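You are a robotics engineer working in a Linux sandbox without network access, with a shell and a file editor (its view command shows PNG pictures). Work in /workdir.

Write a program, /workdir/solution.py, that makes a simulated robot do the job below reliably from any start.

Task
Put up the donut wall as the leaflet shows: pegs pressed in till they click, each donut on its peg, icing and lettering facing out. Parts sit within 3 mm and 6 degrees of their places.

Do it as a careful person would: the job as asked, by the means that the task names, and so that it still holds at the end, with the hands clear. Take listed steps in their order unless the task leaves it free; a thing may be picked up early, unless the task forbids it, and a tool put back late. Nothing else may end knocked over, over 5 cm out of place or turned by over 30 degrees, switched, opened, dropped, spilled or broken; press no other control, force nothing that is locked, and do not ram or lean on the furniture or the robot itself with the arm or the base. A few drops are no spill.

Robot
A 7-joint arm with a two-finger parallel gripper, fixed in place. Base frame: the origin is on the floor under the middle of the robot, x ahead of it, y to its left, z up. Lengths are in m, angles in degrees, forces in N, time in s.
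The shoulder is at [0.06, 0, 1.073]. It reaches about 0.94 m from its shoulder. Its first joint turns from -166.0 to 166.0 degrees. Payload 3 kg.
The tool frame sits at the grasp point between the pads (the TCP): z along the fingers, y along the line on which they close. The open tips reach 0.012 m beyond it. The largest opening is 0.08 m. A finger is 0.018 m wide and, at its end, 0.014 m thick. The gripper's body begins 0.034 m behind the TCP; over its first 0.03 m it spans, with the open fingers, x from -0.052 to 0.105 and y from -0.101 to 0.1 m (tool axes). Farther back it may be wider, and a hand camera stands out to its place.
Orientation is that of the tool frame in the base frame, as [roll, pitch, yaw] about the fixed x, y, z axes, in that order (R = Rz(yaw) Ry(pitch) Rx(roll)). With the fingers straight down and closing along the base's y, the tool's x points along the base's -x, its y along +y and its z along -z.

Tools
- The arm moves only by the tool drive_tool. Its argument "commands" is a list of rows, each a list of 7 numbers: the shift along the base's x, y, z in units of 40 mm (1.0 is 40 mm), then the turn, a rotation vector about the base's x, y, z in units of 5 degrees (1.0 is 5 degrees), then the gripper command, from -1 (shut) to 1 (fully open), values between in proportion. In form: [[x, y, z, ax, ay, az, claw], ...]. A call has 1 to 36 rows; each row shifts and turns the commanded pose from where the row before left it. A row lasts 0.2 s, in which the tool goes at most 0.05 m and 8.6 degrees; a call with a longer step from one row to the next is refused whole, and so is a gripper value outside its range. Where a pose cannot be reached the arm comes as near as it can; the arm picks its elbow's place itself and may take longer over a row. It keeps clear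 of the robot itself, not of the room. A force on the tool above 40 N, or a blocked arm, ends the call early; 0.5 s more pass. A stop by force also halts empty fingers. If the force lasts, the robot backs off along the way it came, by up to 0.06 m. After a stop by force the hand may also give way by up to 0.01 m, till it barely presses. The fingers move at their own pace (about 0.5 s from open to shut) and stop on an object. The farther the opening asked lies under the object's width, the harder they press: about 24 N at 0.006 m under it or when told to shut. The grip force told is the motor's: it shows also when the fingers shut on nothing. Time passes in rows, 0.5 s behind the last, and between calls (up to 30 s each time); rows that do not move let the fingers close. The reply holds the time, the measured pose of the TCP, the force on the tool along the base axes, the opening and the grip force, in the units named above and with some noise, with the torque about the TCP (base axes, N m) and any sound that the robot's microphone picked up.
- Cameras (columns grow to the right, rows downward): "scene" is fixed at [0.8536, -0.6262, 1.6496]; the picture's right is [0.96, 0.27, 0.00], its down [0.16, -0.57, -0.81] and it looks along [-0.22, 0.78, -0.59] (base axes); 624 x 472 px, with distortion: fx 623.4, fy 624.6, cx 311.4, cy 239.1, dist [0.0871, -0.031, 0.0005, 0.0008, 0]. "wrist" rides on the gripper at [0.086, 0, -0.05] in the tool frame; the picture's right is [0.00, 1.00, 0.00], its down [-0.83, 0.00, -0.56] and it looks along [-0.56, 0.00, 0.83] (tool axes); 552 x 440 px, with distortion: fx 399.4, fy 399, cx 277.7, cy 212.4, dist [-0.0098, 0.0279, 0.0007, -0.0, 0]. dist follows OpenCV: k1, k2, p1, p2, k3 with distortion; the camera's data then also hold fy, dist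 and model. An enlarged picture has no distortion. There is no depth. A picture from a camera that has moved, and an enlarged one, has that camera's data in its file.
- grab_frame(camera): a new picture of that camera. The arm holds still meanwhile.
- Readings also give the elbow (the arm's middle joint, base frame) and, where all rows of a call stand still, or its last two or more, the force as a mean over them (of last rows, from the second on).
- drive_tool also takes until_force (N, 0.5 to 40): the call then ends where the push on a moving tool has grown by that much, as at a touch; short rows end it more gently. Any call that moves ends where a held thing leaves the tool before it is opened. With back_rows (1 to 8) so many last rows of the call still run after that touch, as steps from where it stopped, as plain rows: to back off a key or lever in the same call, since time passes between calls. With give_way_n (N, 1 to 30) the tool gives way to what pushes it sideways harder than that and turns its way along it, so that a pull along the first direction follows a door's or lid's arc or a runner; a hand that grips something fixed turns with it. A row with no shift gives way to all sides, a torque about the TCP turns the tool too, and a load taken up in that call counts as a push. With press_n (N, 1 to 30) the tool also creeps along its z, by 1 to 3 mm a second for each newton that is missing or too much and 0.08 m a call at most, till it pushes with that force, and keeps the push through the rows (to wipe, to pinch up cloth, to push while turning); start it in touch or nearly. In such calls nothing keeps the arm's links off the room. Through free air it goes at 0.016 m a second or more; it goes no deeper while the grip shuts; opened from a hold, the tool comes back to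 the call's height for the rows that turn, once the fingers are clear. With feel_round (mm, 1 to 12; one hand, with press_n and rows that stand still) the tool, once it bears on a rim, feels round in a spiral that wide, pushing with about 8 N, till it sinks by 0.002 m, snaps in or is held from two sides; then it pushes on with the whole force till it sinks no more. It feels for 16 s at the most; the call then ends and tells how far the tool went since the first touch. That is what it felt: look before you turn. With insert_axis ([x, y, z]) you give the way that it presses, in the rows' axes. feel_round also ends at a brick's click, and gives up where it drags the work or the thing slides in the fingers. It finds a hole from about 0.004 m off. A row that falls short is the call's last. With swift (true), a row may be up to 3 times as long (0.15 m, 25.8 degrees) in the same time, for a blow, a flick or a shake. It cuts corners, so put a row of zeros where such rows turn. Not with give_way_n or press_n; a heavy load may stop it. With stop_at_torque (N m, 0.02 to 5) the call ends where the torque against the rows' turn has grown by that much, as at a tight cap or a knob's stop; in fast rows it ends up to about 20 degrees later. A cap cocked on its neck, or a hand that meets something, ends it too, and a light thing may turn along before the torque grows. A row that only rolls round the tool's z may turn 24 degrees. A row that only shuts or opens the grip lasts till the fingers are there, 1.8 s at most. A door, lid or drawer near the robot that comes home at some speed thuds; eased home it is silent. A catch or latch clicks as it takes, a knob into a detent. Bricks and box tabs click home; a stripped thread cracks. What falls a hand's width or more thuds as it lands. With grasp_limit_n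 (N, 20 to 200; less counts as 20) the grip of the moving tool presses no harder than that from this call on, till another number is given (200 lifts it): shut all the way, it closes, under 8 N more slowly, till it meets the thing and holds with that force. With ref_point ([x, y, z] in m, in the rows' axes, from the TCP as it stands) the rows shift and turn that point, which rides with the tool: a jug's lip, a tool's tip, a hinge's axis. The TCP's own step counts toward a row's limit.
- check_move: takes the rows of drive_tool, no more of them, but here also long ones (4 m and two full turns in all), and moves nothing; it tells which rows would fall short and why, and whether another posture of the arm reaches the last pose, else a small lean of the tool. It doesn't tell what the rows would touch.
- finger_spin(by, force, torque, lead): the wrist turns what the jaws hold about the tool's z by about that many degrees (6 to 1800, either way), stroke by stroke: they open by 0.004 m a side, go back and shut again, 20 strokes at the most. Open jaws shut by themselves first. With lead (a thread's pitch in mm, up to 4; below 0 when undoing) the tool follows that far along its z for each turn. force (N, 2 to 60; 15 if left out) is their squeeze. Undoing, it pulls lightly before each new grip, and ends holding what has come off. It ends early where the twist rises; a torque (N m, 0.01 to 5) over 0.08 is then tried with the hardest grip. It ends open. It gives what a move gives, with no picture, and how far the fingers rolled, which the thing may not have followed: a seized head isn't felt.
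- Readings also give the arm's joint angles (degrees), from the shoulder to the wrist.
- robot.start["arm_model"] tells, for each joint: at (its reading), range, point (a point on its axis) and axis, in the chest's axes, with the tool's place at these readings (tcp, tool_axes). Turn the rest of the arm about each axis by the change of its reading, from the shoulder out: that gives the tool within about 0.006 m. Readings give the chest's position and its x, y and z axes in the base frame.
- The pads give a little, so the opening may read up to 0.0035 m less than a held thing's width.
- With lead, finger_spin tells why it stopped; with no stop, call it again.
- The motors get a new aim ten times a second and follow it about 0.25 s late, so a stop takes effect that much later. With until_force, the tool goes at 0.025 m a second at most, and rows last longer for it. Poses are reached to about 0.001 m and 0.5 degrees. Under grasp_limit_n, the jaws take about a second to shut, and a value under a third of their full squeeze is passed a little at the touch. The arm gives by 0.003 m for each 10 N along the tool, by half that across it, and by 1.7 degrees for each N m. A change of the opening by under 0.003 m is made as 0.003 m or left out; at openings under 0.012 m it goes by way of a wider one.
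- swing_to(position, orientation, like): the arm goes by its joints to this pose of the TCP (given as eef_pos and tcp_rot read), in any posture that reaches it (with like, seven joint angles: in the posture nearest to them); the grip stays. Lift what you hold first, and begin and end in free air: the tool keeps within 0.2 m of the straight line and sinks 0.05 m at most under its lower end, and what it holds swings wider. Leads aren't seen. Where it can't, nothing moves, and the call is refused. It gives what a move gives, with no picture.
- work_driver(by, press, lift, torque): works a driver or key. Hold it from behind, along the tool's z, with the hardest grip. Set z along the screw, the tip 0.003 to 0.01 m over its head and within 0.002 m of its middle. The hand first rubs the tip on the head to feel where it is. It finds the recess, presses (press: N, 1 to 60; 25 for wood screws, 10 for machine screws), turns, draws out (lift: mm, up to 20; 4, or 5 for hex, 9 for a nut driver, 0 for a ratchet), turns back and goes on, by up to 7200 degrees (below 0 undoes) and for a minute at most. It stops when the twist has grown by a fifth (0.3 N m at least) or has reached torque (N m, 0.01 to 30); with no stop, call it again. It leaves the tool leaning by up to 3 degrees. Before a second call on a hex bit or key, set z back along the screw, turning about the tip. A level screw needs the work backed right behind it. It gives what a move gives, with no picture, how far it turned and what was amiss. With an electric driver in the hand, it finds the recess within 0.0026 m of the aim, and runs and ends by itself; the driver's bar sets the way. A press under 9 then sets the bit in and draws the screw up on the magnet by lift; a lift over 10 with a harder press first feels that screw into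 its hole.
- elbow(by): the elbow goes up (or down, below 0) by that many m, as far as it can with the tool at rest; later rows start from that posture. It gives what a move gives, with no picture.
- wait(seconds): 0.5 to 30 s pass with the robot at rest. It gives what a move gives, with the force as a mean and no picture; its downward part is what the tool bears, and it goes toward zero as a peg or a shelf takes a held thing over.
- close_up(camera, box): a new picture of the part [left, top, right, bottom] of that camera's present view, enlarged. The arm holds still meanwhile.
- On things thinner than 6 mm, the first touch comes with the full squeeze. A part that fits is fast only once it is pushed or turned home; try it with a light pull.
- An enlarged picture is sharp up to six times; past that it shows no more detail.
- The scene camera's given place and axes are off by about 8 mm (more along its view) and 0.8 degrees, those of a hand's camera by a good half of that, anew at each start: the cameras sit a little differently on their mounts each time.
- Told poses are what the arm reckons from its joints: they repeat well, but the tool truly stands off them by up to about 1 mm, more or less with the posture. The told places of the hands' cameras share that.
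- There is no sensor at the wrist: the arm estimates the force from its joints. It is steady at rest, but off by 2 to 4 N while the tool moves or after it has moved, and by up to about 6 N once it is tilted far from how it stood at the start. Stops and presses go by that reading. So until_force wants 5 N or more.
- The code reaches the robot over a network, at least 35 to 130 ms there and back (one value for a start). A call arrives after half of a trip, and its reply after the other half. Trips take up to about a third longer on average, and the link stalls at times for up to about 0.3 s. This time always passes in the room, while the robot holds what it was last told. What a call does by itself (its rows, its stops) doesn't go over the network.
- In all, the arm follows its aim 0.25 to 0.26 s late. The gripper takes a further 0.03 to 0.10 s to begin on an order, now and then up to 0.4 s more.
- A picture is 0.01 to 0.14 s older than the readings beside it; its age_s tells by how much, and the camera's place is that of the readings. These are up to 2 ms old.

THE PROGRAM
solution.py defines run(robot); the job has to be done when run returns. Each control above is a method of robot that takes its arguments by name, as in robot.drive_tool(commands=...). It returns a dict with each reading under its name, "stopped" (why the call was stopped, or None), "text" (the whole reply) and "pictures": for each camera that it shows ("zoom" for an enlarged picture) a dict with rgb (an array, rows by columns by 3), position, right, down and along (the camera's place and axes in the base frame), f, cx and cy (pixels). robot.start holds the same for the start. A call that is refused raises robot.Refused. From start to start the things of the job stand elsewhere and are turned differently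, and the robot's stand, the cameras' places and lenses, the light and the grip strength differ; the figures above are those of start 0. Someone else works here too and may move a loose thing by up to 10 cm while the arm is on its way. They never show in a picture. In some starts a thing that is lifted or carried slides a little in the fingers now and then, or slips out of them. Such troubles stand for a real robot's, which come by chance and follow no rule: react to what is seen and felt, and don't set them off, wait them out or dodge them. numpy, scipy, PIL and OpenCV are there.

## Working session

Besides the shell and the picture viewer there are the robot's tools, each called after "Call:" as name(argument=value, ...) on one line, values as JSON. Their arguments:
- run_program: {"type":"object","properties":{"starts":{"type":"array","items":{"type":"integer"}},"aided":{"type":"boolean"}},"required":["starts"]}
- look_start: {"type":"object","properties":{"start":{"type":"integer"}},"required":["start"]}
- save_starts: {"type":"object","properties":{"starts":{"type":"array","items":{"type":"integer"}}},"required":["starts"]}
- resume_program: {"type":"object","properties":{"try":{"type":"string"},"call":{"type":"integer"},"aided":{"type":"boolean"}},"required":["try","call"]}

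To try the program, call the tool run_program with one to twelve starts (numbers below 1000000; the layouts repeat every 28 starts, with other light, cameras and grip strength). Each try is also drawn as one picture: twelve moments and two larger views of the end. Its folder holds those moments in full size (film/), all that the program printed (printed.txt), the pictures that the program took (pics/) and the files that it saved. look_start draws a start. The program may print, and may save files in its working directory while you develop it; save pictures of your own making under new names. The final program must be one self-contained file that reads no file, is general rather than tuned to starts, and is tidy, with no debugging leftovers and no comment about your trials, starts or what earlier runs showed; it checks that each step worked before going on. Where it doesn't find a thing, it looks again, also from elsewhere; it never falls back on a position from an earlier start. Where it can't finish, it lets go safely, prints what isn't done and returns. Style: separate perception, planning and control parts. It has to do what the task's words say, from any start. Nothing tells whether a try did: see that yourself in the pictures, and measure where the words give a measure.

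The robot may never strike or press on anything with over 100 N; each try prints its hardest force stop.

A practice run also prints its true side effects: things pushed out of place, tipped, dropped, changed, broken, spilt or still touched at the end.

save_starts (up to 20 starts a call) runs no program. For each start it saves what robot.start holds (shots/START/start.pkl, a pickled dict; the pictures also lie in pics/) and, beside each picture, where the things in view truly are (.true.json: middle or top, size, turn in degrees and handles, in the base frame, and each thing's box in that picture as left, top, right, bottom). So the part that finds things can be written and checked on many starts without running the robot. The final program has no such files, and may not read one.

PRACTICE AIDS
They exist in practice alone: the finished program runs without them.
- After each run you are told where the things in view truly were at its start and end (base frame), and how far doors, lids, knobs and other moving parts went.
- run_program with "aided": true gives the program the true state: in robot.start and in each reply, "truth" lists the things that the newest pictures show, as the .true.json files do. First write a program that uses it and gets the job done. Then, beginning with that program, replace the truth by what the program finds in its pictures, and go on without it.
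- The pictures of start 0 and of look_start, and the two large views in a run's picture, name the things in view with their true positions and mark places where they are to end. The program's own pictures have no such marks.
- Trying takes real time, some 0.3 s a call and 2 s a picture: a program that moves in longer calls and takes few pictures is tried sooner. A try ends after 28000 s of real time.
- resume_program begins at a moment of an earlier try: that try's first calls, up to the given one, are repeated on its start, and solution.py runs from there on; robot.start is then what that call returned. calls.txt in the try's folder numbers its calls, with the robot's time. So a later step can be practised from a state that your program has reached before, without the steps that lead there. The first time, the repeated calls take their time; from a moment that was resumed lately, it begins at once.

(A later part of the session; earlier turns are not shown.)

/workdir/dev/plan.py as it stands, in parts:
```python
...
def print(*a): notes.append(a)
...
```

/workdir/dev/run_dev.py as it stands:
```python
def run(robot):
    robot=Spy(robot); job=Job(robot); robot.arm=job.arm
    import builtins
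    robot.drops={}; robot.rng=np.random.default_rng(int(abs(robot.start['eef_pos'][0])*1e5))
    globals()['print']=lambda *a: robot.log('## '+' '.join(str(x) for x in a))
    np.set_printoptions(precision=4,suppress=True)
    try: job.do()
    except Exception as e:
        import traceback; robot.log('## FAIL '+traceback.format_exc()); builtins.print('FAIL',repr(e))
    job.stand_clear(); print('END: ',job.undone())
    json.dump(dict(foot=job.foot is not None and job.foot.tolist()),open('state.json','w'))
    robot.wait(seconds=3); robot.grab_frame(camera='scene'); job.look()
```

View /workdir/runs/048_start227/film.png

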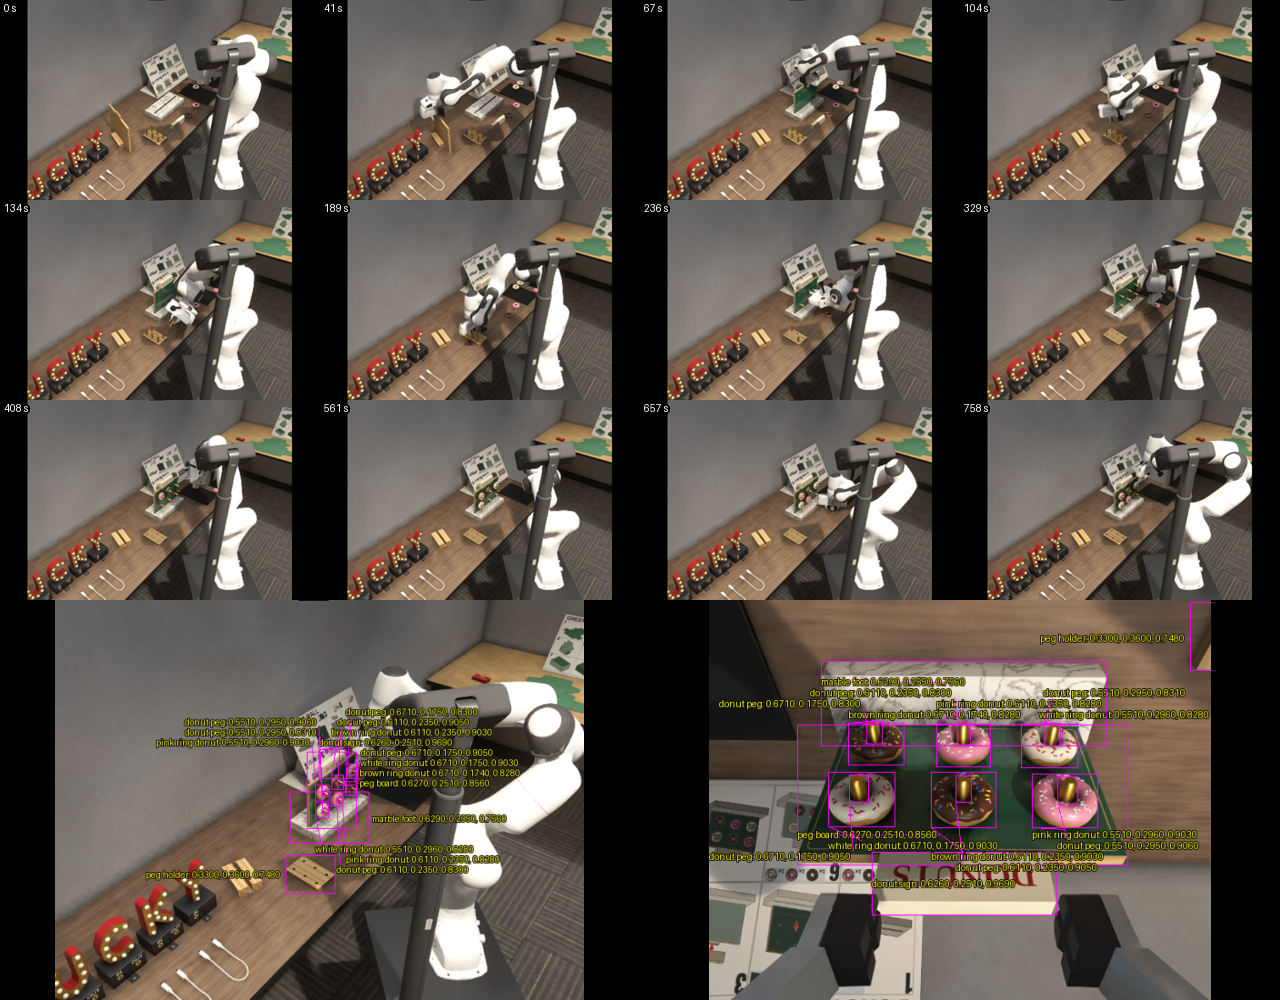

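```bash
cd /workdir && awk '{printf "%s:%s:%s ", $1,$2,substr($4,1,2)} NR%14==0{print ""}' runs/048_start227/calls.txt; echo; ls runs/048_start227/pics | head -8; cat mk.sh; ls src; wc -l src/*
```

```text
1:2.2:dr 2:4.9:sw 3:5.0:gr 4:7.5:sw 5:7.6:gr 6:9.4:sw 7:9.5:gr 8:12.1:sw 9:12.2:gr 10:15.2:sw 11:15.2:gr 12:17.5:sw 13:19.7:sw 14:19.8:gr 
15:22.3:sw 16:24.8:sw 17:24.9:gr 18:28.9:sw 19:29.0:gr 20:32.1:sw 21:32.1:gr 22:35.2:sw 23:35.3:gr 24:37.9:sw 25:38.9:dr 26:41.0:dr 27:41.8:dr 28:42.8:dr 
29:44.8:dr 30:45.9:sw 31:47.9:sw 32:49.0:sw 33:49.0:gr 34:52.6:dr 35:54.8:dr 36:56.6:dr 37:58.4:dr 38:59.6:dr 39:61.8:dr 40:64.2:dr 41:65.1:dr 42:66.9:dr 
43:67.9:dr 44:69.0:dr 45:71.6:sw 46:71.7:gr 47:73.4:sw 48:73.5:gr 49:77.0:sw 50:77.1:gr 51:78.1:dr 52:80.2:dr 53:81.0:dr 54:82.0:dr 55:83.8:dr 56:85.5:sw 
57:87.1:sw 58:88.1:dr 59:91.0:dr 60:92.0:dr 61:93.0:dr 62:95.5:sw 63:95.6:gr 64:97.8:sw 65:97.9:gr 66:100.5:sw 67:100.6:gr 68:103.8:sw 69:103.9:gr 70:107.2:sw 
71:107.2:gr 72:108.1:dr 73:110.2:dr 74:111.0:dr 75:112.0:dr 76:113.8:dr 77:114.9:dr 78:117.5:wa 79:118.9:sw 80:119.0:gr 81:121.7:sw 82:121.8:gr 83:123.1:dr 84:125.2:dr 
85:126.0:dr 86:127.0:dr 87:128.8:dr 88:129.8:dr 89:131.3:sw 90:133.8:sw 91:136.2:sw 92:136.3:gr 93:138.2:dr 94:139.9:dr 95:142.9:dr 96:143.8:dr 97:144.7:dr 98:146.5:dr 
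99:149.8:sw 100:151.9:sw 101:153.8:sw 102:153.9:gr 103:154.7:dr 104:156.9:dr 105:157.7:dr 106:158.6:dr 107:160.4:dr 108:161.5:dr 109:165.0:sw 110:166.5:sw 111:168.2:sw 112:168.3:gr 
113:170.2:dr 114:172.0:dr 115:175.6:dr 116:176.4:dr 117:177.4:dr 118:179.2:dr 119:181.7:sw 120:184.1:sw 121:186.6:sw 122:187.6:sw 123:187.7:gr 124:188.7:dr 125:190.8:dr 126:191.6:dr 
127:192.6:dr 128:194.4:dr 129:195.4:dr 130:197.4:sw 131:199.4:sw 132:201.7:sw 133:201.8:gr 134:203.7:dr 135:205.5:dr 136:209.2:dr 137:209.9:dr 138:210.9:dr 139:212.7:dr 140:215.2:sw 
141:217.6:sw 142:219.8:sw 143:219.8:gr 144:220.7:dr 145:222.8:dr 146:223.6:dr 147:224.6:dr 148:226.4:dr 149:227.4:dr 150:228.5:sw 151:231.5:sw 152:234.0:sw 153:234.1:gr 154:236.0:dr 
155:237.8:dr 156:242.0:dr 157:242.8:dr 158:243.8:dr 159:244.8:dr 160:246.6:sw 161:248.9:sw 162:251.2:sw 163:252.4:sw 164:252.5:gr 165:253.3:dr 166:255.5:dr 167:256.3:dr 168:257.2:dr 
169:259.0:dr 170:260.0:dr 171:261.9:sw 172:264.6:sw 173:265.8:sw 174:265.9:gr 175:267.8:dr 176:269.5:dr 177:272.8:dr 178:273.6:dr 179:274.6:dr 180:276.4:dr 181:279.0:sw 182:281.2:sw 
183:283.4:sw 184:283.5:gr 185:284.3:dr 186:286.4:dr 187:287.2:dr 188:288.2:dr 189:290.0:dr 190:291.0:dr 191:293.1:sw 192:295.0:sw 193:297.0:sw 194:297.1:gr 195:299.0:dr 196:300.8:dr 
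197:304.1:dr 198:304.9:dr 199:305.9:dr 200:306.9:dr 201:308.2:sw 202:309.9:sw 203:311.7:sw 204:311.8:gr 205:315.6:sw 206:317.9:sw 207:318.8:sw 208:318.9:gr 209:322.2:sw 210:323.7:sw 
211:323.8:gr 212:327.5:sw 213:327.6:gr 214:328.6:dr 215:330.8:dr 216:331.6:dr 217:332.8:dr 218:333.8:dr 219:334.9:wa 220:336.0:wa 221:337.1:wa 222:338.1:wa 223:338.2:gr 224:340.0:dr 
225:341.0:dr 226:342.1:sw 227:344.8:sw 228:347.1:sw 229:348.4:sw 230:348.5:gr 231:350.0:dr 232:350.1:gr 233:352.9:dr 234:353.0:gr 235:354.3:dr 236:356.1:dr 237:356.2:gr 238:358.3:sw 
239:360.1:sw 240:360.2:gr 241:364.8:sw 242:367.4:sw 243:368.6:sw 244:368.6:gr 245:373.4:sw 246:373.4:gr 247:377.3:sw 248:377.4:gr 249:378.4:dr 250:380.6:dr 251:381.4:dr 252:382.4:dr 
253:383.2:dr 254:384.3:wa 255:385.4:wa 256:386.4:wa 257:387.5:wa 258:387.6:gr 259:389.4:dr 260:390.4:dr 261:392.3:sw 262:395.5:sw 263:396.5:sw 264:396.6:gr 265:398.1:dr 266:398.2:gr 
267:400.9:dr 268:400.9:gr 269:402.2:dr 270:404.0:dr 271:404.1:gr 272:406.1:sw 273:408.2:sw 274:410.2:sw 275:410.3:gr 276:414.2:sw 277:414.3:gr 278:417.6:sw 279:417.7:gr 280:418.7:dr 
281:420.9:dr 282:421.7:dr 283:422.5:dr 284:423.5:dr 285:424.5:dr 286:425.6:wa 287:426.6:wa 288:427.7:wa 289:428.8:wa 290:428.9:gr 291:430.7:dr 292:431.7:dr 293:433.4:sw 294:435.7:sw 
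295:437.2:sw 296:437.3:gr 297:438.9:dr 298:439.7:dr 299:439.8:gr 300:442.6:dr 301:443.4:dr 302:444.2:dr 303:444.3:gr 304:445.7:dr 305:447.5:dr 306:447.6:gr 307:448.9:sw 308:451.2:sw 
309:453.5:sw 310:453.6:gr 311:456.5:sw 312:456.6:gr 313:458.4:sw 314:458.4:gr 315:461.6:sw 316:463.8:sw 317:464.6:sw 318:464.7:gr 319:465.8:dr 320:467.9:dr 321:468.7:dr 322:469.9:dr 
323:470.9:dr 324:472.0:wa 325:473.1:wa 326:474.1:wa 327:475.2:wa 328:475.3:gr 329:476.1:dr 330:476.9:dr 331:477.7:dr 332:478.4:dr 333:478.5:gr 334:479.5:dr 335:479.6:gr 336:480.6:dr 
337:482.4:dr 338:484.8:sw 339:487.1:sw 340:487.2:gr 341:490.0:sw 342:490.1:gr 343:491.9:sw 344:492.0:gr 345:494.9:sw 346:496.9:sw 347:497.0:gr 348:501.1:sw 349:501.2:gr 350:504.7:sw 
351:506.3:sw 352:506.4:gr 353:507.8:dr 354:509.9:dr 355:510.7:dr 356:511.7:dr 357:512.7:dr 358:513.8:wa 359:514.9:wa 360:516.0:wa 361:517.1:wa 362:517.2:gr 363:519.0:dr 364:520.0:dr 
365:522.4:sw 366:524.3:sw 367:526.4:sw 368:528.0:sw 369:528.1:gr 370:529.4:dr 371:529.5:gr 372:532.1:dr 373:532.2:gr 374:533.4:dr 375:535.1:dr 376:535.2:gr 377:536.6:sw 378:538.8:sw 
379:540.5:sw 380:542.2:sw 381:542.3:gr 382:546.2:sw 383:546.3:gr 384:551.1:sw 385:551.2:gr 386:552.2:dr 387:554.3:dr 388:555.1:dr 389:556.5:dr 390:557.5:dr 391:558.5:wa 392:559.6:wa 
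393:560.7:wa 394:561.8:wa 395:561.9:gr 396:563.7:dr 397:564.7:dr 398:566.0:sw 399:567.8:sw 400:569.8:sw 401:571.1:sw 402:571.2:gr 403:572.7:dr 404:572.8:gr 405:575.6:dr 406:575.7:gr 
407:577.0:dr 408:578.8:dr 409:578.9:gr 410:580.8:sw 411:583.1:sw 412:583.2:gr 413:585.4:sw 414:587.8:sw 415:587.9:gr 416:591.0:sw 417:592.9:sw 418:594.7:sw 419:594.8:gr 420:605.8:sw 
421:607.6:sw 422:609.7:sw 423:609.8:gr 424:610.9:dr 425:613.0:dr 426:613.8:dr 427:614.8:dr 428:615.6:dr 429:616.7:wa 430:617.8:wa 431:618.8:wa 432:619.9:wa 433:620.0:gr 434:620.8:dr 
435:621.9:wa 436:623.7:dr 437:624.7:dr 438:626.6:sw 439:627.9:sw 440:629.1:sw 441:630.1:dr 442:632.0:dr 443:633.0:dr 444:634.0:dr 445:636.4:sw 446:638.7:sw 447:638.8:gr 448:641.4:sw 
449:642.6:sw 450:642.7:gr 451:646.0:sw 452:646.1:gr 453:650.5:sw 454:650.5:gr 455:651.6:dr 456:653.7:dr 457:654.5:dr 458:655.3:dr 459:656.3:dr 460:657.3:dr 461:658.4:wa 462:659.5:wa 
463:660.6:wa 464:661.6:wa 465:661.7:gr 466:663.6:dr 467:664.5:dr 468:667.4:sw 469:670.2:sw 470:671.9:sw 471:673.2:sw 472:673.3:gr 473:674.7:dr 474:674.8:gr 475:677.6:dr 476:677.6:gr 
477:679.0:dr 478:680.8:dr 479:680.8:gr 480:682.1:sw 481:684.8:sw 482:687.4:sw 483:687.5:gr 484:690.2:sw 485:690.3:gr 486:692.2:sw 487:692.3:gr 488:696.4:sw 489:699.1:sw 490:700.1:sw 
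491:701.1:sw 492:701.1:gr 493:702.2:dr 494:704.3:dr 495:705.1:dr 496:706.6:dr 497:707.6:dr 498:708.7:wa 499:709.8:wa 500:710.9:wa 501:712.0:wa 502:712.1:gr 503:712.9:dr 504:713.8:dr 
505:713.9:gr 506:715.1:dr 507:716.9:dr 508:718.2:sw 509:720.9:sw 510:723.6:sw 511:723.7:gr 512:726.5:sw 513:726.6:gr 514:728.5:sw 515:728.6:gr 516:732.6:sw 517:735.4:sw 518:736.6:dr 
519:738.4:dr 520:741.2:dr 521:743.8:dr 522:746.2:dr 523:747.4:dr 524:750.4:sw 525:753.2:sw 526:753.3:gr 527:756.0:sw 528:756.1:gr 529:758.1:sw 530:758.2:gr 
000_scene.json
000_scene.png
000_wrist.json
000_wrist.png
003_wrist.json
003_wrist.png
006_wrist.json
006_wrist.png
cd /workdir; cat src/a_*.py src/b*.py src/c*.py src/d*.py dev/dbg.py dev/run_dev.py > solution.py; python -c "exec(open('solution.py').read())"
a_head.py
b1_camera.py
b2_things.py
b3_small.py
b4_wall.py
b5_fallen.py
c1_kin.py
c2_grasps.py
d1_arm.py
d2_bench.py
d3_job.py
   139 src/a_head.py
   323 src/b1_camera.py
   181 src/b2_things.py
   176 src/b3_small.py
   102 src/b4_wall.py
   162 src/b5_fallen.py
   291 src/c1_kin.py
   192 src/c2_grasps.py
   163 src/d1_arm.py
   196 src/d2_bench.py
   798 src/d3_job.py
  2723 total
```

```bash
cd /workdir && sed -n 1555,1900p solution.py
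```

```text
def corner_first(side):
    """The board's poses, from its seat, that bring one corner into the slot and then the whole edge.

    The corner is drawn across the slot till it drops in, and along it to its end.
    """
    corner, rim = side * BOARD[1] / 2 * Y, SLOT[2]
    stages = [(-4, -14, 14, 5, 3), (-4, -14, -3, 5, 3), (5, -14, -3.5, 5, 3), (0, -14, -5, 5, 0), (0, -14, -10, 5, 0),
              (0, 4, -10, 5, 0), (0, 4, -11, 0, 0), (0, 1, -17, 0, 0)]
    return [shift(corner + np.array([x, side * y, z]) / 1000 + rim * Z) @ turn(Y, -lean) @ turn(X, -side * tilt)
            @ shift(-corner)
            for x, y, z, tilt, lean in stages]


# ------------------------------------------------------------------------------------------------
# Control: the arm
# ------------------------------------------------------------------------------------------------
class Dropped(Trouble):
    """The held thing has left the fingers."""


# What the hand carries: its boxes and the direction to keep up, in the tool frame; a check that it
# is still there; and the tool's pose at which it was taken.
Load = collections.namedtuple("Load", "boxes up present origin", defaults=((), None, None, None))


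class Arm:
    """Moves the robot and keeps track of its commanded pose, its grip and what it has heard."""

    def __init__(self, robot, room):
        self.robot, self.room = robot, room
        self.reading = robot.start
        self.aim = self.tool
        self.width, self.load = 0.08, Load()
        self.mount, self.gain = np.eye(4), np.ones(3)
        self.clicked = False
        self.random = np.random.default_rng(0)

    @property
    def tool(self):
        rotation = Rotation.from_euler("xyz", self.reading["tcp_rot"], degrees=True)
        return pose(rotation.as_matrix(), self.reading["eef_pos"])

    @property
    def joints(self):
        return np.radians(self.reading["joint angles"])

    @property
    def opening(self):
        return self.reading["opening"]

    @property
    def squeeze(self):
        return self.reading["grip_force"]

    @property
    def alarmed(self):
        """Whether the last call was cut short since the grip went slack."""
        return "left the tool" in (self.reading["stopped"] or "")

    def _note(self, reading):
        self.reading = reading
        self.clicked |= any("heard" in line and ("snap" in line or "click" in line)
                            for line in reading["text"].splitlines())
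        if reading["stopped"]:
            self.aim = self.tool
        slack = self.alarmed or self.opening < 0.005 or self.squeeze < 0.4
        if self.load.present and slack and not self.load.present():
            self.load = Load()
            raise Dropped("it slipped out of the fingers")

    def _drive(self, steps, **options):
        """Runs rows of (shift, rotation vector). Returns whether all of them ran."""
        claw = float(np.clip(self.width / 0.04 - 1, -1, 1))
        rows = [[*map(float, way / 0.04), *map(float, twist / 5), claw] for way, twist in steps]
        for first in range(0, len(rows), 36):
            try:
                reading = self.robot.drive_tool(commands=rows[first:first + 36], **options)
            except self.robot.Refused as refusal:
                self.aim = self.tool
                raise Trouble(f"a move was refused: {refusal}") from refusal
            self._note(reading)
            if self.reading["stopped"]:
                return False
        return True

    def toward(self, goal, speed=0.15, **options):
        """Moves the commanded pose in a straight line to the goal. Returns whether it got there."""
        for _ in range(4):
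            way, twist = difference(self.aim, goal)
            rows = max(np.linalg.norm(way) / (0.2 * speed), np.linalg.norm(twist) / min(7.0, 60 * speed))
            shares = np.ones(1 + int(rows)) if rows < 2 else np.r_[0.3, 0.7, np.ones(int(rows)), 0.6, 0.2]
            self.aim = goal
            if self._drive([(way * share, twist * share) for share in shares / shares.sum()], **options):
                return True
            if not self.alarmed:
                break
        return False

    def move(self, goal, speed=0.15):
        """A move through free air, which has to arrive."""
        self.toward(goal, speed)
        distance, angle = apart(self.tool, goal)
        if distance > 0.008 or angle > 4:
            self.aim = self.tool
            raise Trouble("the arm did not get to where it was sent")

    def arrive(self, goal, speed=0.08, point=(0, 0, 0)):
        """A move through free air that brings this point of the tool exactly to its place."""
        self.move(goal, speed)
        for _ in range(2):
            miss = carry(goal, point) - carry(self.tool, point)
            if np.linalg.norm(miss) < 0.0007:
                break
            self.toward(shift(0.7 * miss) @ self.aim, speed)
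        if apart(self.aim, self.tool)[0] > 0.002:
            self.aim = self.tool

    def press(self, newtons, axis, feel=None):
        """Pushes along the axis, if asked feeling round for a hole first."""
        options = {"feel_round": feel} if feel else {}
        self._drive([(np.zeros(3), np.zeros(3))] * 10, press_n=newtons, insert_axis=list(map(float, axis)), **options)
        self.aim = self.tool

    def grip(self, width, newtons=200):
        self.width = width
        self._drive([(np.zeros(3), np.zeros(3))], grasp_limit_n=newtons)

    def feels_something(self):
        """Whether the fingers, which are not shut, still press on anything."""
        return any(self.robot.wait(seconds=0.5)["grip_force"] > 0.45 for _ in range(3))

    def rest(self, seconds):
        self._note(self.robot.wait(seconds=seconds))

    def _swing(self, joints, splits=2):
        tool = forward(joints)[0]
        with warnings.catch_warnings():
            warnings.simplefilter("ignore")
            angles = Rotation.from_matrix(tool[:3, :3]).as_euler("xyz", degrees=True)
        try:
            reading = self.robot.swing_to(position=place(tool).tolist(), orientation=angles.tolist(),
                                          like=np.degrees(joints).tolist())
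        except self.robot.Refused:
            halfway = (self.joints + joints) / 2
            return splits > 0 and self._swing(halfway, splits - 1) and self._swing(joints, splits - 1)
        self.aim = tool
        self._note(reading)
        return not reading["stopped"]

    def get_clear(self):
        """Draws the hand back along its fingers, or lifts it, if it is close to something."""
        tools = [self.tool, self.tool @ shift(0, 0, -0.06), shift(0, 0, 0.06) @ self.tool]
        here, back, up = self.room.hand_gap(tools, self.opening, self.load.boxes, but=["unseen"])
        if here < 0.008 and max(back, up) > here:
            self.toward(tools[1] if back > min(up, 0.008) else tools[2], 0.05, until_force=15)

    def travel(self, goal):
        """Goes to a posture by a route that keeps clear of the room, and a load low over the table."""
        for margin, detour in ((0.035, 0.03), (0.025, 0.07), (0.025, 0.15), (0.025, 9), (0.015, 9), (0.015, 9)):
            held = self.opening, self.load.boxes, self.load.up
            route = self.room.route(self.joints, goal, held, margin, detour if self.load.boxes else 9, self.random)
            if route is None:
                self.get_clear()
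                continue
            stops = [self.joints]
            for node in route:
                stops += list(np.linspace(stops[-1], node, 2 + int(joint_distance(stops[-1], node) / 1.3))[1:])
            if all(self._swing(stop) for stop in stops[1:]):
                return
        self.room.postures_missed.append(goal)
        raise Trouble("found no way for the arm")

    def look(self):
        return Picture(self.robot.grab_frame(camera="wrist")["pictures"]["wrist"], self.mount, self.gain, self.opening)


# ------------------------------------------------------------------------------------------------
# Control: looking and handling
# ------------------------------------------------------------------------------------------------
SURVEY = {"left": (-0.05, 0.30), "right": (-0.08, -0.27), "front": (-0.15, 0.0), "behind": (0.12, 0.16),
          "far left": (-0.08, 0.46), "far right": (-0.15, -0.40)}
SCREENS = ("foot", "board", "board holder", "leaflet", "letters", "hung sign", "hung donuts", "load")


class Bench:
    """The table and what is known to be on it; finds things, takes them and puts them down."""

    def __init__(self, robot):
        self.room = Room()
        self.arm = Arm(robot, self.room)
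        self.table = None
        self.loose_donuts, self.mishaps = [], []

    def look(self, but=()):
        """A picture in which the big things that are known, but for those named, count as hiding the view."""
        picture = self.arm.look()
        things = {**self.room.things, "load": [box.moved(picture.tool) for box in self.arm.load.boxes]}
        return picture.behind([box for name in SCREENS if name not in but for box in things.get(name, [])], 0.003)

    def begin(self, options, sequel=lambda option: option):
        """Goes to the beginning of the best option, and returns that option or None."""
        option = self.room.choose(options, self.arm.joints, sequel)
        if option:
            self.arm.travel(option.joints)
        return option

    def view(self, target, azimuths, elevations, distance, but=()):
        """A picture of the target from the handiest of these directions, or None."""
        for further in (0, 0.06, 0.14):
            if self.begin(views(self.room, target, azimuths, elevations, distance + further)):
                return self.look(but)
        return None

    def close_views(self, target, distance, elevations=(62, 72, 50), but=()):
        """Pictures of the target, each from another side."""
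        azimuths = heading(target - SHOULDER) + np.array([-45, 45, -20, 20, 0, -70, 70, -100, 100, -135, 135, 180])
        for _ in range(3):
            picture = len(azimuths) and self.view(target, azimuths, elevations, distance, but)
            if not picture:
                return
            yield picture
            askew = np.abs(np.sin(np.radians(azimuths - heading(target - picture.eye))))
            azimuths = azimuths[np.argsort(-askew)][:np.sum(askew > 0.6)]

    def survey(self, first, but=(), everywhere=True):
        """Wide pictures of the table: of the parts named first, then of the others, then from other sides."""
        names = list(first) + [name for name in SURVEY if name not in first and everywhere]
        for side, distance in ((0, 0.52), (50, 0.42))[:1 + everywhere]:
            for name in names:
                target = carry(self.table, (*SURVEY[name], 0))
                azimuths = heading(target - SHOULDER) + np.array([side, -side, side + 25, -side - 25])
                picture = self.view(target, azimuths, (78, 70, 62, 54), distance, but)
                if picture:
                    yield picture

    def note_donuts(self, donuts):
        self.loose_donuts = donuts
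        self.room.things["donuts"] = [box for _, donut in donuts for box in donut_boxes(donut)]

    def see_donuts(self, picture):
        """Takes in the loose donuts that the picture shows, and forgets those that it shows to be gone."""
        def gone(face, donut):
            return (picture.shows(carry(donut, grid([-0.03, 0.03], [-0.03, 0.03], [0]))).all()
                    and picture.looks_down_on(place(donut)) and face_of(picture, donut) != face)

        seen = [item for item in find_donuts(picture, [donut for _, donut in self.loose_donuts])
                if self.on_table(item[1])]
        self.note_donuts(seen + [(face, donut) for face, donut in self.loose_donuts
                                 if all(apart(donut, other)[0] > 0.035 for _, other in seen) and not gone(face, donut)])
        return seen

    def other_donuts(self, donut):
        return [(face, other) for face, other in self.loose_donuts if apart(other, donut)[0] > 0.033]

    def find_fallen(self, shape, pictures, known, first=()):
        """Follows up these spots, then the shape's paints in wide pictures. Gives each find with its close pictures."""
        size, tried = 2 * np.abs(np.concatenate(list(shape.surfaces.values()))).max(), []
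        foot, = self.room.things["foot"]
        seen = (spot for picture in pictures for spot in patches(picture, shape, known, foot)[:4])
        for spot in itertools.chain(first, seen):
            if self.on_table(shift(spot)) and all(np.linalg.norm(spot - other) > 0.035 for other in tried):
                tried.append(spot)
                self.room.things["fallen"] = [Box.on(shift(spot - 0.015 * Z), [size + 0.02] * 3)]
                close = list(self.close_views(spot, 0.11 + 1.3 * size, (58, 68, 48)))
                self.room.things["fallen"] = []
                thing = locate(close, shape, spot, known) if len(close) > 1 else None
                if thing is not None:
                    self.see_donuts(close[0])
                    yield thing, close

    def on_table(self, thing):
        return self.room.inside(place(thing)) > -0.015

    def mishaps_at(self, thing):
        """How often something went wrong at the place of this thing."""
        return sum(apart(thing, other)[0] < 0.02 for other in self.mishaps)

    def descend(self, tool, width):
        """Brings the open fingers round a thing; raises if they meet something on the way."""
        arm = self.arm
        arm.width = width
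        self.room.grasps_tried.append(tool)
        arm.move(tool @ shift(0, 0, -0.03))
        before = arm.reading["force"][2]
        arm.toward(tool, 0.05, until_force=8)
        if apart(arm.tool, tool)[0] > 0.003 and arm.reading["stopped"]:
            arm.move(arm.tool @ shift(0, 0, -0.04))
            raise Trouble("the fingers met something")
        bears = arm.reading["force"][2] > before + 4.5
        arm.arrive(shift(0, 0, max(place(arm.tool)[2] - place(tool)[2], 0) + 0.0015) @ tool if bears else tool)

    def hold(self, boxes, present, upright=False):
        """Notes that the things in these boxes are now in the hand."""
        back = inverse(self.arm.tool)
        up = back[:3, 2] if upright else None
        self.arm.load = Load([box.moved(back) for box in boxes], up, present, self.arm.tool)

    def pinch(self, tool, width, thickness, boxes, upright=False):
        """Takes hold of a rigid thing of this thickness."""
        arm = self.arm
        self.descend(tool, width)
        arm.grip(0)
        if abs(arm.opening - thickness) > 0.004:
            self.let_go(width, 0.06)
            raise Trouble("the fingers missed their hold")
        self.hold(boxes, lambda: arm.opening > 0.005, upright)

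    def lift(self, height):
        """Lifts the thing that has just been taken, gently at first."""
        arm = self.arm
        low, high = way_up(self.room, arm.aim, HAND_BOXES + finger_boxes(arm.opening) + arm.load.boxes, height)
        arm.move(low, speed=0.04)
        arm.move(high)

    def let_go(self, width, back):
        """Opens the fingers and draws the hand back along them."""
        self.arm.load = Load()
        self.arm.grip(width)
        with contextlib.suppress(Trouble):
            self.arm.move(self.arm.aim @ shift(0, 0, -back))

    def set_down(self, tool):
        """Lowers the held thing from above this pose of the tool till it stands, and lets go of it."""
        self.arm.toward(shift(0, 0, -0.002) @ tool, 0.05, until_force=6)
        self.let_go(min(self.arm.opening + 0.022, 0.08), 0.06)

    def put_back(self):
        """Returns the held thing to where it was taken; failing that, sets it down where it is."""
        arm, origin = self.arm, self.arm.load.origin
        try:
            if np.linalg.norm((place(arm.tool) - place(origin))[:2]) > 0.003:
                option = self.begin([Option(cost, [shift(0, 0, rise) @ origin, origin])
                                     for cost, rise in ((0, 0.08), (2, 0.05))])
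                if option:
                    arm.arrive(shift(0, 0, -0.005) @ option.tools[0])
        finally:
            if arm.load.boxes:
                self.set_down(shift(0, 0, (place(origin) - place(arm.tool))[2]) @ arm.tool)

    def see_table(self):
        """A wide picture of the table before the foot."""
        picture = next(self.survey(["front"]), None)
        if not picture:
            raise Trouble("found no view of the table")
        self.see_donuts(picture)
        return picture
```

```bash
cd /workdir && cat dev/run_dev.py | head -80; sh mk.sh
```

```text
def run(robot):
    robot=Spy(robot); job=Job(robot); robot.arm=job.arm
    import builtins
    robot.drops={}; robot.rng=np.random.default_rng(int(abs(robot.start['eef_pos'][0])*1e5))
    globals()['print']=lambda *a: robot.log('## '+' '.join(str(x) for x in a))
    np.set_printoptions(precision=4,suppress=True)
    try: job.do()
    except Exception as e:
        import traceback; robot.log('## FAIL '+traceback.format_exc()); builtins.print('FAIL',repr(e))
    job.stand_clear(); print('END: ',job.undone())
    json.dump(dict(foot=job.foot is not None and job.foot.tolist()),open('state.json','w'))
    robot.wait(seconds=3); robot.grab_frame(camera='scene'); job.look()
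```

Call:
run_program(starts=[227,228,223], aided=true)

```text
start 227: the program ran to its end; ended at 960 s after 667 calls; force stops 0; side effects: none; picture: runs/049_start227/film.png
truly, at the start (base frame, m): peg board middle [0.328, 0.576, 0.856], turned 25.0 degrees; donut sign middle [0.435, 0.193, 0.761], turned -48.0 degrees; pink ring donut middle [0.615, 0.026, 0.75], turned 102.0 degrees; brown ring donut middle [0.819, 0.127, 0.755], turned 104.0 degrees; white ring donut middle [0.905, -0.076, 0.75], turned 44.0 degrees; white ring donut middle [0.843, -0.025, 0.757], turned -132.0 degrees; pink ring donut middle [0.781, -0.177, 0.754], turned -65.0 degrees; brown ring donut middle [0.515, 0.104, 0.75], turned 172.0 degrees; donut peg middle [0.276, 0.347, 0.773], turned -48.0 degrees; donut peg middle [0.311, 0.379, 0.773], turned -48.0 degrees; donut peg middle [0.347, 0.412, 0.773], turned -48.0 degrees; donut peg middle [0.308, 0.311, 0.773], turned -48.0 degrees; donut peg middle [0.344, 0.344, 0.773], turned -48.0 degrees; donut peg middle [0.379, 0.376, 0.773], turned -48.0 degrees; slate platter middle [0.771, -0.028, 0.743], turned -45.0 degrees; marble foot middle [0.629, 0.255, 0.756], turned -45.0 degrees
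truly, at the end (base frame, m): peg board middle [0.626, 0.251, 0.856], turned -45.0 degrees; donut sign middle [0.626, 0.251, 0.969], turned -45.0 degrees; pink ring donut middle [0.551, 0.296, 0.903], turned -42.0 degrees; brown ring donut middle [0.671, 0.175, 0.827], turned 142.0 degrees; white ring donut middle [0.551, 0.296, 0.828], turned -44.0 degrees; white ring donut middle [0.67, 0.175, 0.903], turned -49.0 degrees; pink ring donut middle [0.611, 0.236, 0.828], turned 131.0 degrees; brown ring donut middle [0.611, 0.235, 0.902], turned -47.0 degrees; donut peg middle [0.55, 0.295, 0.905], turned 135.0 degrees; donut peg middle [0.67, 0.175, 0.905], turned 134.0 degrees; donut peg middle [0.61, 0.235, 0.905], turned 136.0 degrees; donut peg middle [0.55, 0.295, 0.83], turned -129.0 degrees; donut peg middle [0.61, 0.235, 0.83], turned 136.0 degrees; donut peg middle [0.67, 0.175, 0.83], turned 133.0 degrees; marble foot middle [0.629, 0.255, 0.756], turned -45.0 degrees; peg holder middle [0.329, 0.359, 0.748], turned -48.0 degrees

start 228: the program ran to its end; ended at 748 s after 499 calls; force stops 0; side effects: none; picture: runs/049_start228/film.png
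truly, at the start (base frame, m): peg board middle [0.248, 0.651, 0.856], turned 42.0 degrees; donut sign middle [0.458, 0.685, 0.761], turned 129.0 degrees; pink ring donut middle [0.922, 0.195, 0.757], turned 101.0 degrees; brown ring donut middle [0.492, 0.322, 0.75], turned -128.0 degrees; white ring donut middle [0.592, 0.235, 0.75], turned 162.0 degrees; white ring donut middle [0.781, 0.198, 0.757], turned 153.0 degrees; pink ring donut middle [0.819, 0.301, 0.757], turned -97.0 degrees; brown ring donut middle [0.852, 0.124, 0.757], turned 146.0 degrees; donut peg middle [0.284, 0.537, 0.773], turned -54.0 degrees; donut peg middle [0.322, 0.565, 0.773], turned -54.0 degrees; donut peg middle [0.361, 0.594, 0.773], turned -54.0 degrees; donut peg middle [0.312, 0.498, 0.773], turned -54.0 degrees; donut peg middle [0.351, 0.527, 0.773], turned -54.0 degrees; donut peg middle [0.389, 0.555, 0.773], turned -54.0 degrees
truly, at the end (base frame, m): peg board middle [0.626, 0.462, 0.856], turned -45.0 degrees; donut sign middle [0.626, 0.461, 0.969], turned -45.0 degrees; pink ring donut middle [0.611, 0.448, 0.828], turned 133.0 degrees; brown ring donut middle [0.609, 0.445, 0.903], turned 135.0 degrees; white ring donut middle [0.669, 0.386, 0.903], turned -40.0 degrees; white ring donut middle [0.55, 0.507, 0.828], turned -45.0 degrees; pink ring donut middle [0.549, 0.506, 0.903], turned -43.0 degrees; brown ring donut middle [0.67, 0.386, 0.828], turned -45.0 degrees; donut peg middle [0.549, 0.506, 0.905], turned -131.0 degrees; donut peg middle [0.67, 0.386, 0.905], turned -46.0 degrees; donut peg middle [0.61, 0.446, 0.905], turned -45.0 degrees; donut peg middle [0.55, 0.507, 0.83], turned -168.0 degrees; donut peg middle [0.61, 0.447, 0.83], turned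 136.0 degrees; donut peg middle [0.671, 0.386, 0.83], turned 134.0 degrees; marble foot middle [0.629, 0.467, 0.756], turned -45.0 degrees; peg holder middle [0.335, 0.544, 0.748], turned -54.0 degrees

start 223: the program ran to its end; ended at 864 s after 608 calls; force stops 0; side effects: none; picture: runs/049_start223/film.png
truly, at the start (base frame, m): peg board middle [0.287, 0.83, 0.856], turned 37.0 degrees; donut sign middle [0.376, 0.465, 0.761], turned 68.0 degrees; pink ring donut middle [0.636, 0.092, 0.75], turned 141.0 degrees; brown ring donut middle [0.551, 0.267, 0.75], turned 51.0 degrees; white ring donut middle [0.8, 0.355, 0.757], turned 60.0 degrees; white ring donut middle [0.904, 0.219, 0.75], turned 56.0 degrees; pink ring donut middle [0.756, 0.067, 0.754], turned -47.0 degrees; brown ring donut middle [0.457, 0.39, 0.75], turned 176.0 degrees; donut peg middle [0.297, 0.654, 0.773], turned -67.0 degrees; donut peg middle [0.342, 0.673, 0.773], turned -67.0 degrees; donut peg middle [0.386, 0.692, 0.773], turned -67.0 degrees; donut peg middle [0.316, 0.61, 0.773], turned -67.0 degrees; donut peg middle [0.36, 0.629, 0.773], turned -67.0 degrees; donut peg middle [0.405, 0.648, 0.773], turned -67.0 degrees
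truly, at the end (base frame, m): peg board middle [0.59, 0.499, 0.856], turned -45.0 degrees; donut sign middle [0.59, 0.499, 0.969], turned -45.0 degrees; pink ring donut middle [0.514, 0.543, 0.903], turned -46.0 degrees; brown ring donut middle [0.574, 0.483, 0.903], turned 132.0 degrees; white ring donut middle [0.634, 0.423, 0.903], turned -42.0 degrees; white ring donut middle [0.515, 0.544, 0.828], turned -42.0 degrees; pink ring donut middle [0.574, 0.484, 0.828], turned 144.0 degrees; brown ring donut middle [0.634, 0.424, 0.828], turned -44.0 degrees; donut peg middle [0.514, 0.543, 0.905], turned -106.0 degrees; donut peg middle [0.634, 0.423, 0.906], turned -45.0 degrees; donut peg middle [0.574, 0.483, 0.905], turned 135.0 degrees; donut peg middle [0.514, 0.544, 0.831], turned -131.0 degrees; donut peg middle [0.574, 0.484, 0.83], turned 137.0 degrees; donut peg middle [0.634, 0.423, 0.831], turned 133.0 degrees; marble foot middle [0.594, 0.502, 0.756], turned -45.0 degrees; peg holder middle [0.351, 0.65, 0.748], turned -67.0 degrees
```

```bash
cd /workdir && cat > solution.py <<'EOF'
def run(robot):
    print(robot.start["text"])
EOF
```

```text
(no output)
```

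Call:
resume_program(try="048_start227", call=204)

```text
start 227: the program ran to its end; ended at 312 s after 0 calls; force stops 2, the hardest at 73 N; side effects: none; picture: runs/050_start227/film.png
truly, at the start (base frame, m): peg board middle [0.328, 0.576, 0.856], turned 25.0 degrees; donut sign middle [0.435, 0.193, 0.761], turned -48.0 degrees; pink ring donut middle [0.615, 0.026, 0.75], turned 102.0 degrees; brown ring donut middle [0.819, 0.127, 0.755], turned 104.0 degrees; white ring donut middle [0.905, -0.076, 0.75], turned 44.0 degrees; white ring donut middle [0.843, -0.025, 0.757], turned -132.0 degrees; pink ring donut middle [0.781, -0.177, 0.754], turned -65.0 degrees; brown ring donut middle [0.515, 0.104, 0.75], turned 172.0 degrees; donut peg middle [0.276, 0.347, 0.773], turned -48.0 degrees; donut peg middle [0.311, 0.379, 0.773], turned -48.0 degrees; donut peg middle [0.347, 0.412, 0.773], turned -48.0 degrees; donut peg middle [0.308, 0.311, 0.773], turned -48.0 degrees; donut peg middle [0.344, 0.344, 0.773], turned -48.0 degrees; donut peg middle [0.379, 0.376, 0.773], turned -48.0 degrees; slate platter middle [0.771, -0.028, 0.743], turned -45.0 degrees; marble foot middle [0.629, 0.255, 0.756], turned -45.0 degrees
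truly, at the end (base frame, m): peg board middle [0.627, 0.251, 0.856], turned -45.0 degrees; donut sign middle [0.626, 0.251, 0.969], turned -45.0 degrees; pink ring donut middle [0.615, 0.026, 0.75], turned 102.0 degrees; brown ring donut middle [0.819, 0.127, 0.755], turned 104.0 degrees; white ring donut middle [0.905, -0.076, 0.75], turned 44.0 degrees; white ring donut middle [0.843, -0.025, 0.757], turned -132.0 degrees; pink ring donut middle [0.781, -0.177, 0.754], turned -65.0 degrees; brown ring donut middle [0.515, 0.104, 0.75], turned 172.0 degrees; donut peg middle [0.671, 0.175, 0.906], turned 135.0 degrees; donut peg middle [0.551, 0.295, 0.831], turned 135.0 degrees; donut peg middle [0.611, 0.235, 0.906], turned -155.0 degrees; donut peg middle [0.611, 0.235, 0.831], turned -115.0 degrees; donut peg middle [0.671, 0.175, 0.831], turned 135.0 degrees; donut peg middle [0.551, 0.295, 0.906], turned 135.0 degrees; slate platter middle [0.771, -0.028, 0.743], turned -45.0 degrees
taken
```

Call:
resume_program(try="048_start227", call=159)

```text
start 227: the program ran to its end; ended at 245 s after 0 calls; force stops 1, the hardest at 73 N; side effects: none; picture: runs/051_start227/film.png
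truly, at the start (base frame, m): peg board middle [0.328, 0.576, 0.856], turned 25.0 degrees; donut sign middle [0.435, 0.193, 0.761], turned -48.0 degrees; pink ring donut middle [0.615, 0.026, 0.75], turned 102.0 degrees; brown ring donut middle [0.819, 0.127, 0.755], turned 104.0 degrees; white ring donut middle [0.905, -0.076, 0.75], turned 44.0 degrees; white ring donut middle [0.843, -0.025, 0.757], turned -132.0 degrees; pink ring donut middle [0.781, -0.177, 0.754], turned -65.0 degrees; brown ring donut middle [0.515, 0.104, 0.75], turned 172.0 degrees; donut peg middle [0.276, 0.347, 0.773], turned -48.0 degrees; donut peg middle [0.311, 0.379, 0.773], turned -48.0 degrees; donut peg middle [0.347, 0.412, 0.773], turned -48.0 degrees; donut peg middle [0.308, 0.311, 0.773], turned -48.0 degrees; donut peg middle [0.344, 0.344, 0.773], turned -48.0 degrees; donut peg middle [0.379, 0.376, 0.773], turned -48.0 degrees; slate platter middle [0.771, -0.028, 0.743], turned -45.0 degrees; marble foot middle [0.629, 0.255, 0.756], turned -45.0 degrees
truly, at the end (base frame, m): peg board middle [0.627, 0.251, 0.856], turned -45.0 degrees; donut sign middle [0.627, 0.251, 0.969], turned -45.0 degrees; brown ring donut middle [0.819, 0.127, 0.755], turned 104.0 degrees; white ring donut middle [0.905, -0.076, 0.75], turned 44.0 degrees; white ring donut middle [0.843, -0.025, 0.757], turned -132.0 degrees; brown ring donut middle [0.515, 0.104, 0.75], turned 172.0 degrees; donut peg middle [0.277, 0.346, 0.773], turned -47.0 degrees; donut peg middle [0.551, 0.295, 0.831], turned 135.0 degrees; donut peg middle [0.611, 0.235, 0.906], turned -157.0 degrees; donut peg middle [0.611, 0.235, 0.831], turned -112.0 degrees; donut peg middle [0.671, 0.175, 0.831],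 turned 135.0 degrees; donut peg middle [0.381, 0.376, 0.773], turned -82.0 degrees; marble foot middle [0.629, 0.255, 0.756], turned -45.0 degrees; peg holder middle [0.329, 0.361, 0.748], turned -47.0 degrees; slate platter middle [0.771, -0.028, 0.743], turned -45.0 degrees; donut wall leaflet middle [0.954, 0.211, 0.873], turned -45.0 degrees
time: 244.8
eef_pos: [0.5583, 0.1823, 0.9089]
tcp_rot: [177.0, -88.9, 48.2]
force: [1.8, 0.3, 3.2]
torque: [-0.2, -0.04, 0.27]
opening: 0.0304
grip_force: 0.1
joint angles: [-0.7, 17.3, 8.0, 148.3, 140.4, 76.0, 7.4]
elbow: [0.2321, 0.009, 1.351]
joints allow a turn about the tool's z of: [110.0, -220.0]
chest position: [-0.0001, -0.0002, 1.0729]
chest axes: [[1.0, 0.0, 0.0001], [0.0, 1.0, 0.0001], [-0.0001, -0.0001, 1.0]]
stops so far: 1, the hardest at 73 N
```

```bash
cd /workdir && grep -n "def press_peg" -A95 dev/final_048.py
```

```text
2366:    def press_peg(self):
2367-        arm = self.arm
2368-        hold, others = self.take_peg()
2369-        option = self.begin(self.peg_ways(hold))
2370-        if not option:
2371-            raise Trouble("no hole is within reach")
2372-        index, hold = option.hold
2373-        for feel in (3, 5, 7):
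2374-            picture = self.look(but=[*WALL, "load"])
2375-            board = self.see_wall(picture.behind([box.moved(picture.tool) for box in arm.load.boxes]))
2376-            hole = pose(on_wall(self.seat @ turn(Y, ROCK / 2), index)[:3, :3],
2377-                        place(on_wall(self.for_the_hand(board), index)))
2378-            if self.push_home(hole, hold, feel):
2379-                break
2380-            arm.move(option.tools[0])
2381-        else:
2382-            raise Trouble("the peg did not click in")
2383-        self.hole_offsets.append(carry(inverse(board), place(arm.tool @ inverse(hold)))[1:] - HOLES[index])
2384-        self.pegs_in.add(index)
2385-        self.silent_pegs += [index] * (not arm.clicked)
2386-        self.note_pegs(others)
2387-        self.note_wall(self.board)
2388-        arm.toward(shift(0.002 * hole[:3, 2]) @ arm.tool, 0.02)
2389-        self.let_go(0.03, 0.06)
2390-
2391-    # The donuts ----------------------------------------------------------------------------------
2392-    def measure_donut(self, face, guess):
2393-        """The loose donut as two close pictures show it, and one of the pictures; or None if it is not there."""
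2394-        pictures = []
2395-        for picture in self.close_views(place(guess), 0.16, (48, 58, 38, 68)):
2396-            near = [donut for other, donut in self.see_donuts(picture) if other == face
2397-                    and apart(donut, guess)[0] < 0.02]
2398-            if near:
2399-                pictures, guess = pictures + [picture], near[0]
2400-            if len(pictures) == 2 or len(self.other_donuts(guess)) == len(self.loose_donuts):
2401-                break
2402-        donut, support = best_donut(pictures, guess, face) if pictures else (guess, 0)
2403-        if support > 0.45:
2404-            donut = along_axis(Z if donut[2, 2] > np.cos(np.radians(4.5)) else donut[:3, 2], place(donut))
2405-            return above_table(donut, donut_shape(face)), pictures[0]
2406-        self.note_donuts(self.other_donuts(guess))
2407-        return None
2408-
2409-    def flat_donut(self, colour):
2410-        """The handiest of the known donuts that lie with this icing up, as measure_donut gives it."""
2411-        for _ in range(4):
2412-            known = sorted((donut for face, donut in self.loose_donuts if face == colour),
2413-                           key=lambda donut: apart(donut, shift(SHOULDER))[0] + self.mishaps_at(donut))
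2414-            measured = known and self.measure_donut(colour, known[0])
2415-            if measured:
2416-                return measured
2417-        return None
2418-
2419-    def short_of(self, colour):
2420-        """Whether more donuts of this colour have yet to be hung than are known to lie with their icing up."""
2421-        return (sum(face == colour for face, _ in self.loose_donuts)
2422-                + sum(ICINGS[index] == colour for index in self.donuts_on)
2423-                < ICINGS.count(colour))
2424-
2425-    def donut_search(self, colour, everywhere, known):
2426-        """Wide pictures, for as long as a donut of this colour is missing. Keeps the others' boxes in `known`."""
2427-        surveys = self.survey(["right", "front"], everywhere=everywhere)
2428-        while self.short_of(colour) and (picture := next(surveys, None)):
2429-            self.see_donuts(picture)
2430-            known[:] = self.room.boxes_of("hung pegs", "hung donuts") + [
2431-                box for face, donut in self.loose_donuts if face != "dough" for box in donut_boxes(donut)]
2432-            if self.short_of(colour):
2433-                yield picture
2434-
2435-    def fallen_donut(self, colour):
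2436-        """A missing donut of this colour, however it lies, and a picture of it; or None."""
2437-        known = []
2438-        list(self.donut_search(colour, False, known))
2439-        for donut, close in self.find_fallen(donut_shape(colour), self.donut_search(colour, True, known), known):
2440-            if donut[2, 2] < 0.8 or face_of(close[0], donut) in (colour, None):
2441-                return donut, close[0]
2442-        return None
2443-
2444-    def find_a_donut(self, colour):
2445-        """A fallen donut comes first, since it would be in the way of the others."""
2446-        for find in (self.fallen_donut, self.flat_donut) * 2:
2447-            if found := find(colour):
2448-                return found
2449-        raise Missing(f"no {colour} donut was found")
2450-
2451-    def without(self, donut):
2452-        """The room as it will be once this donut is taken."""
2453-        return self.room.supposing(donuts=[box for _, other in self.other_donuts(donut) for box in donut_boxes(other)])
2454-
2455-    def donut_grasps(self, donut, picture, holds):
2456-        """Grasps of the donut; those that bring a fingertip down on the slate cost more."""
2457-        options = []
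2458-        for option in grasps(self.without(donut), donut, holds, 0.07, 0.06, 0.06):
2459-            tips = carry(option.tools[1], grid([-0.011, 0, 0.011], [-0.052, -0.04, -0.03, 0.03, 0.04, 0.052], [0.012]))
2460-            low = tips[:, 2].min() < TABLE_Z + 0.008
2461-            options.append(option._replace(cost=option.cost + 12 * low * slate_share(picture, tips)))
```

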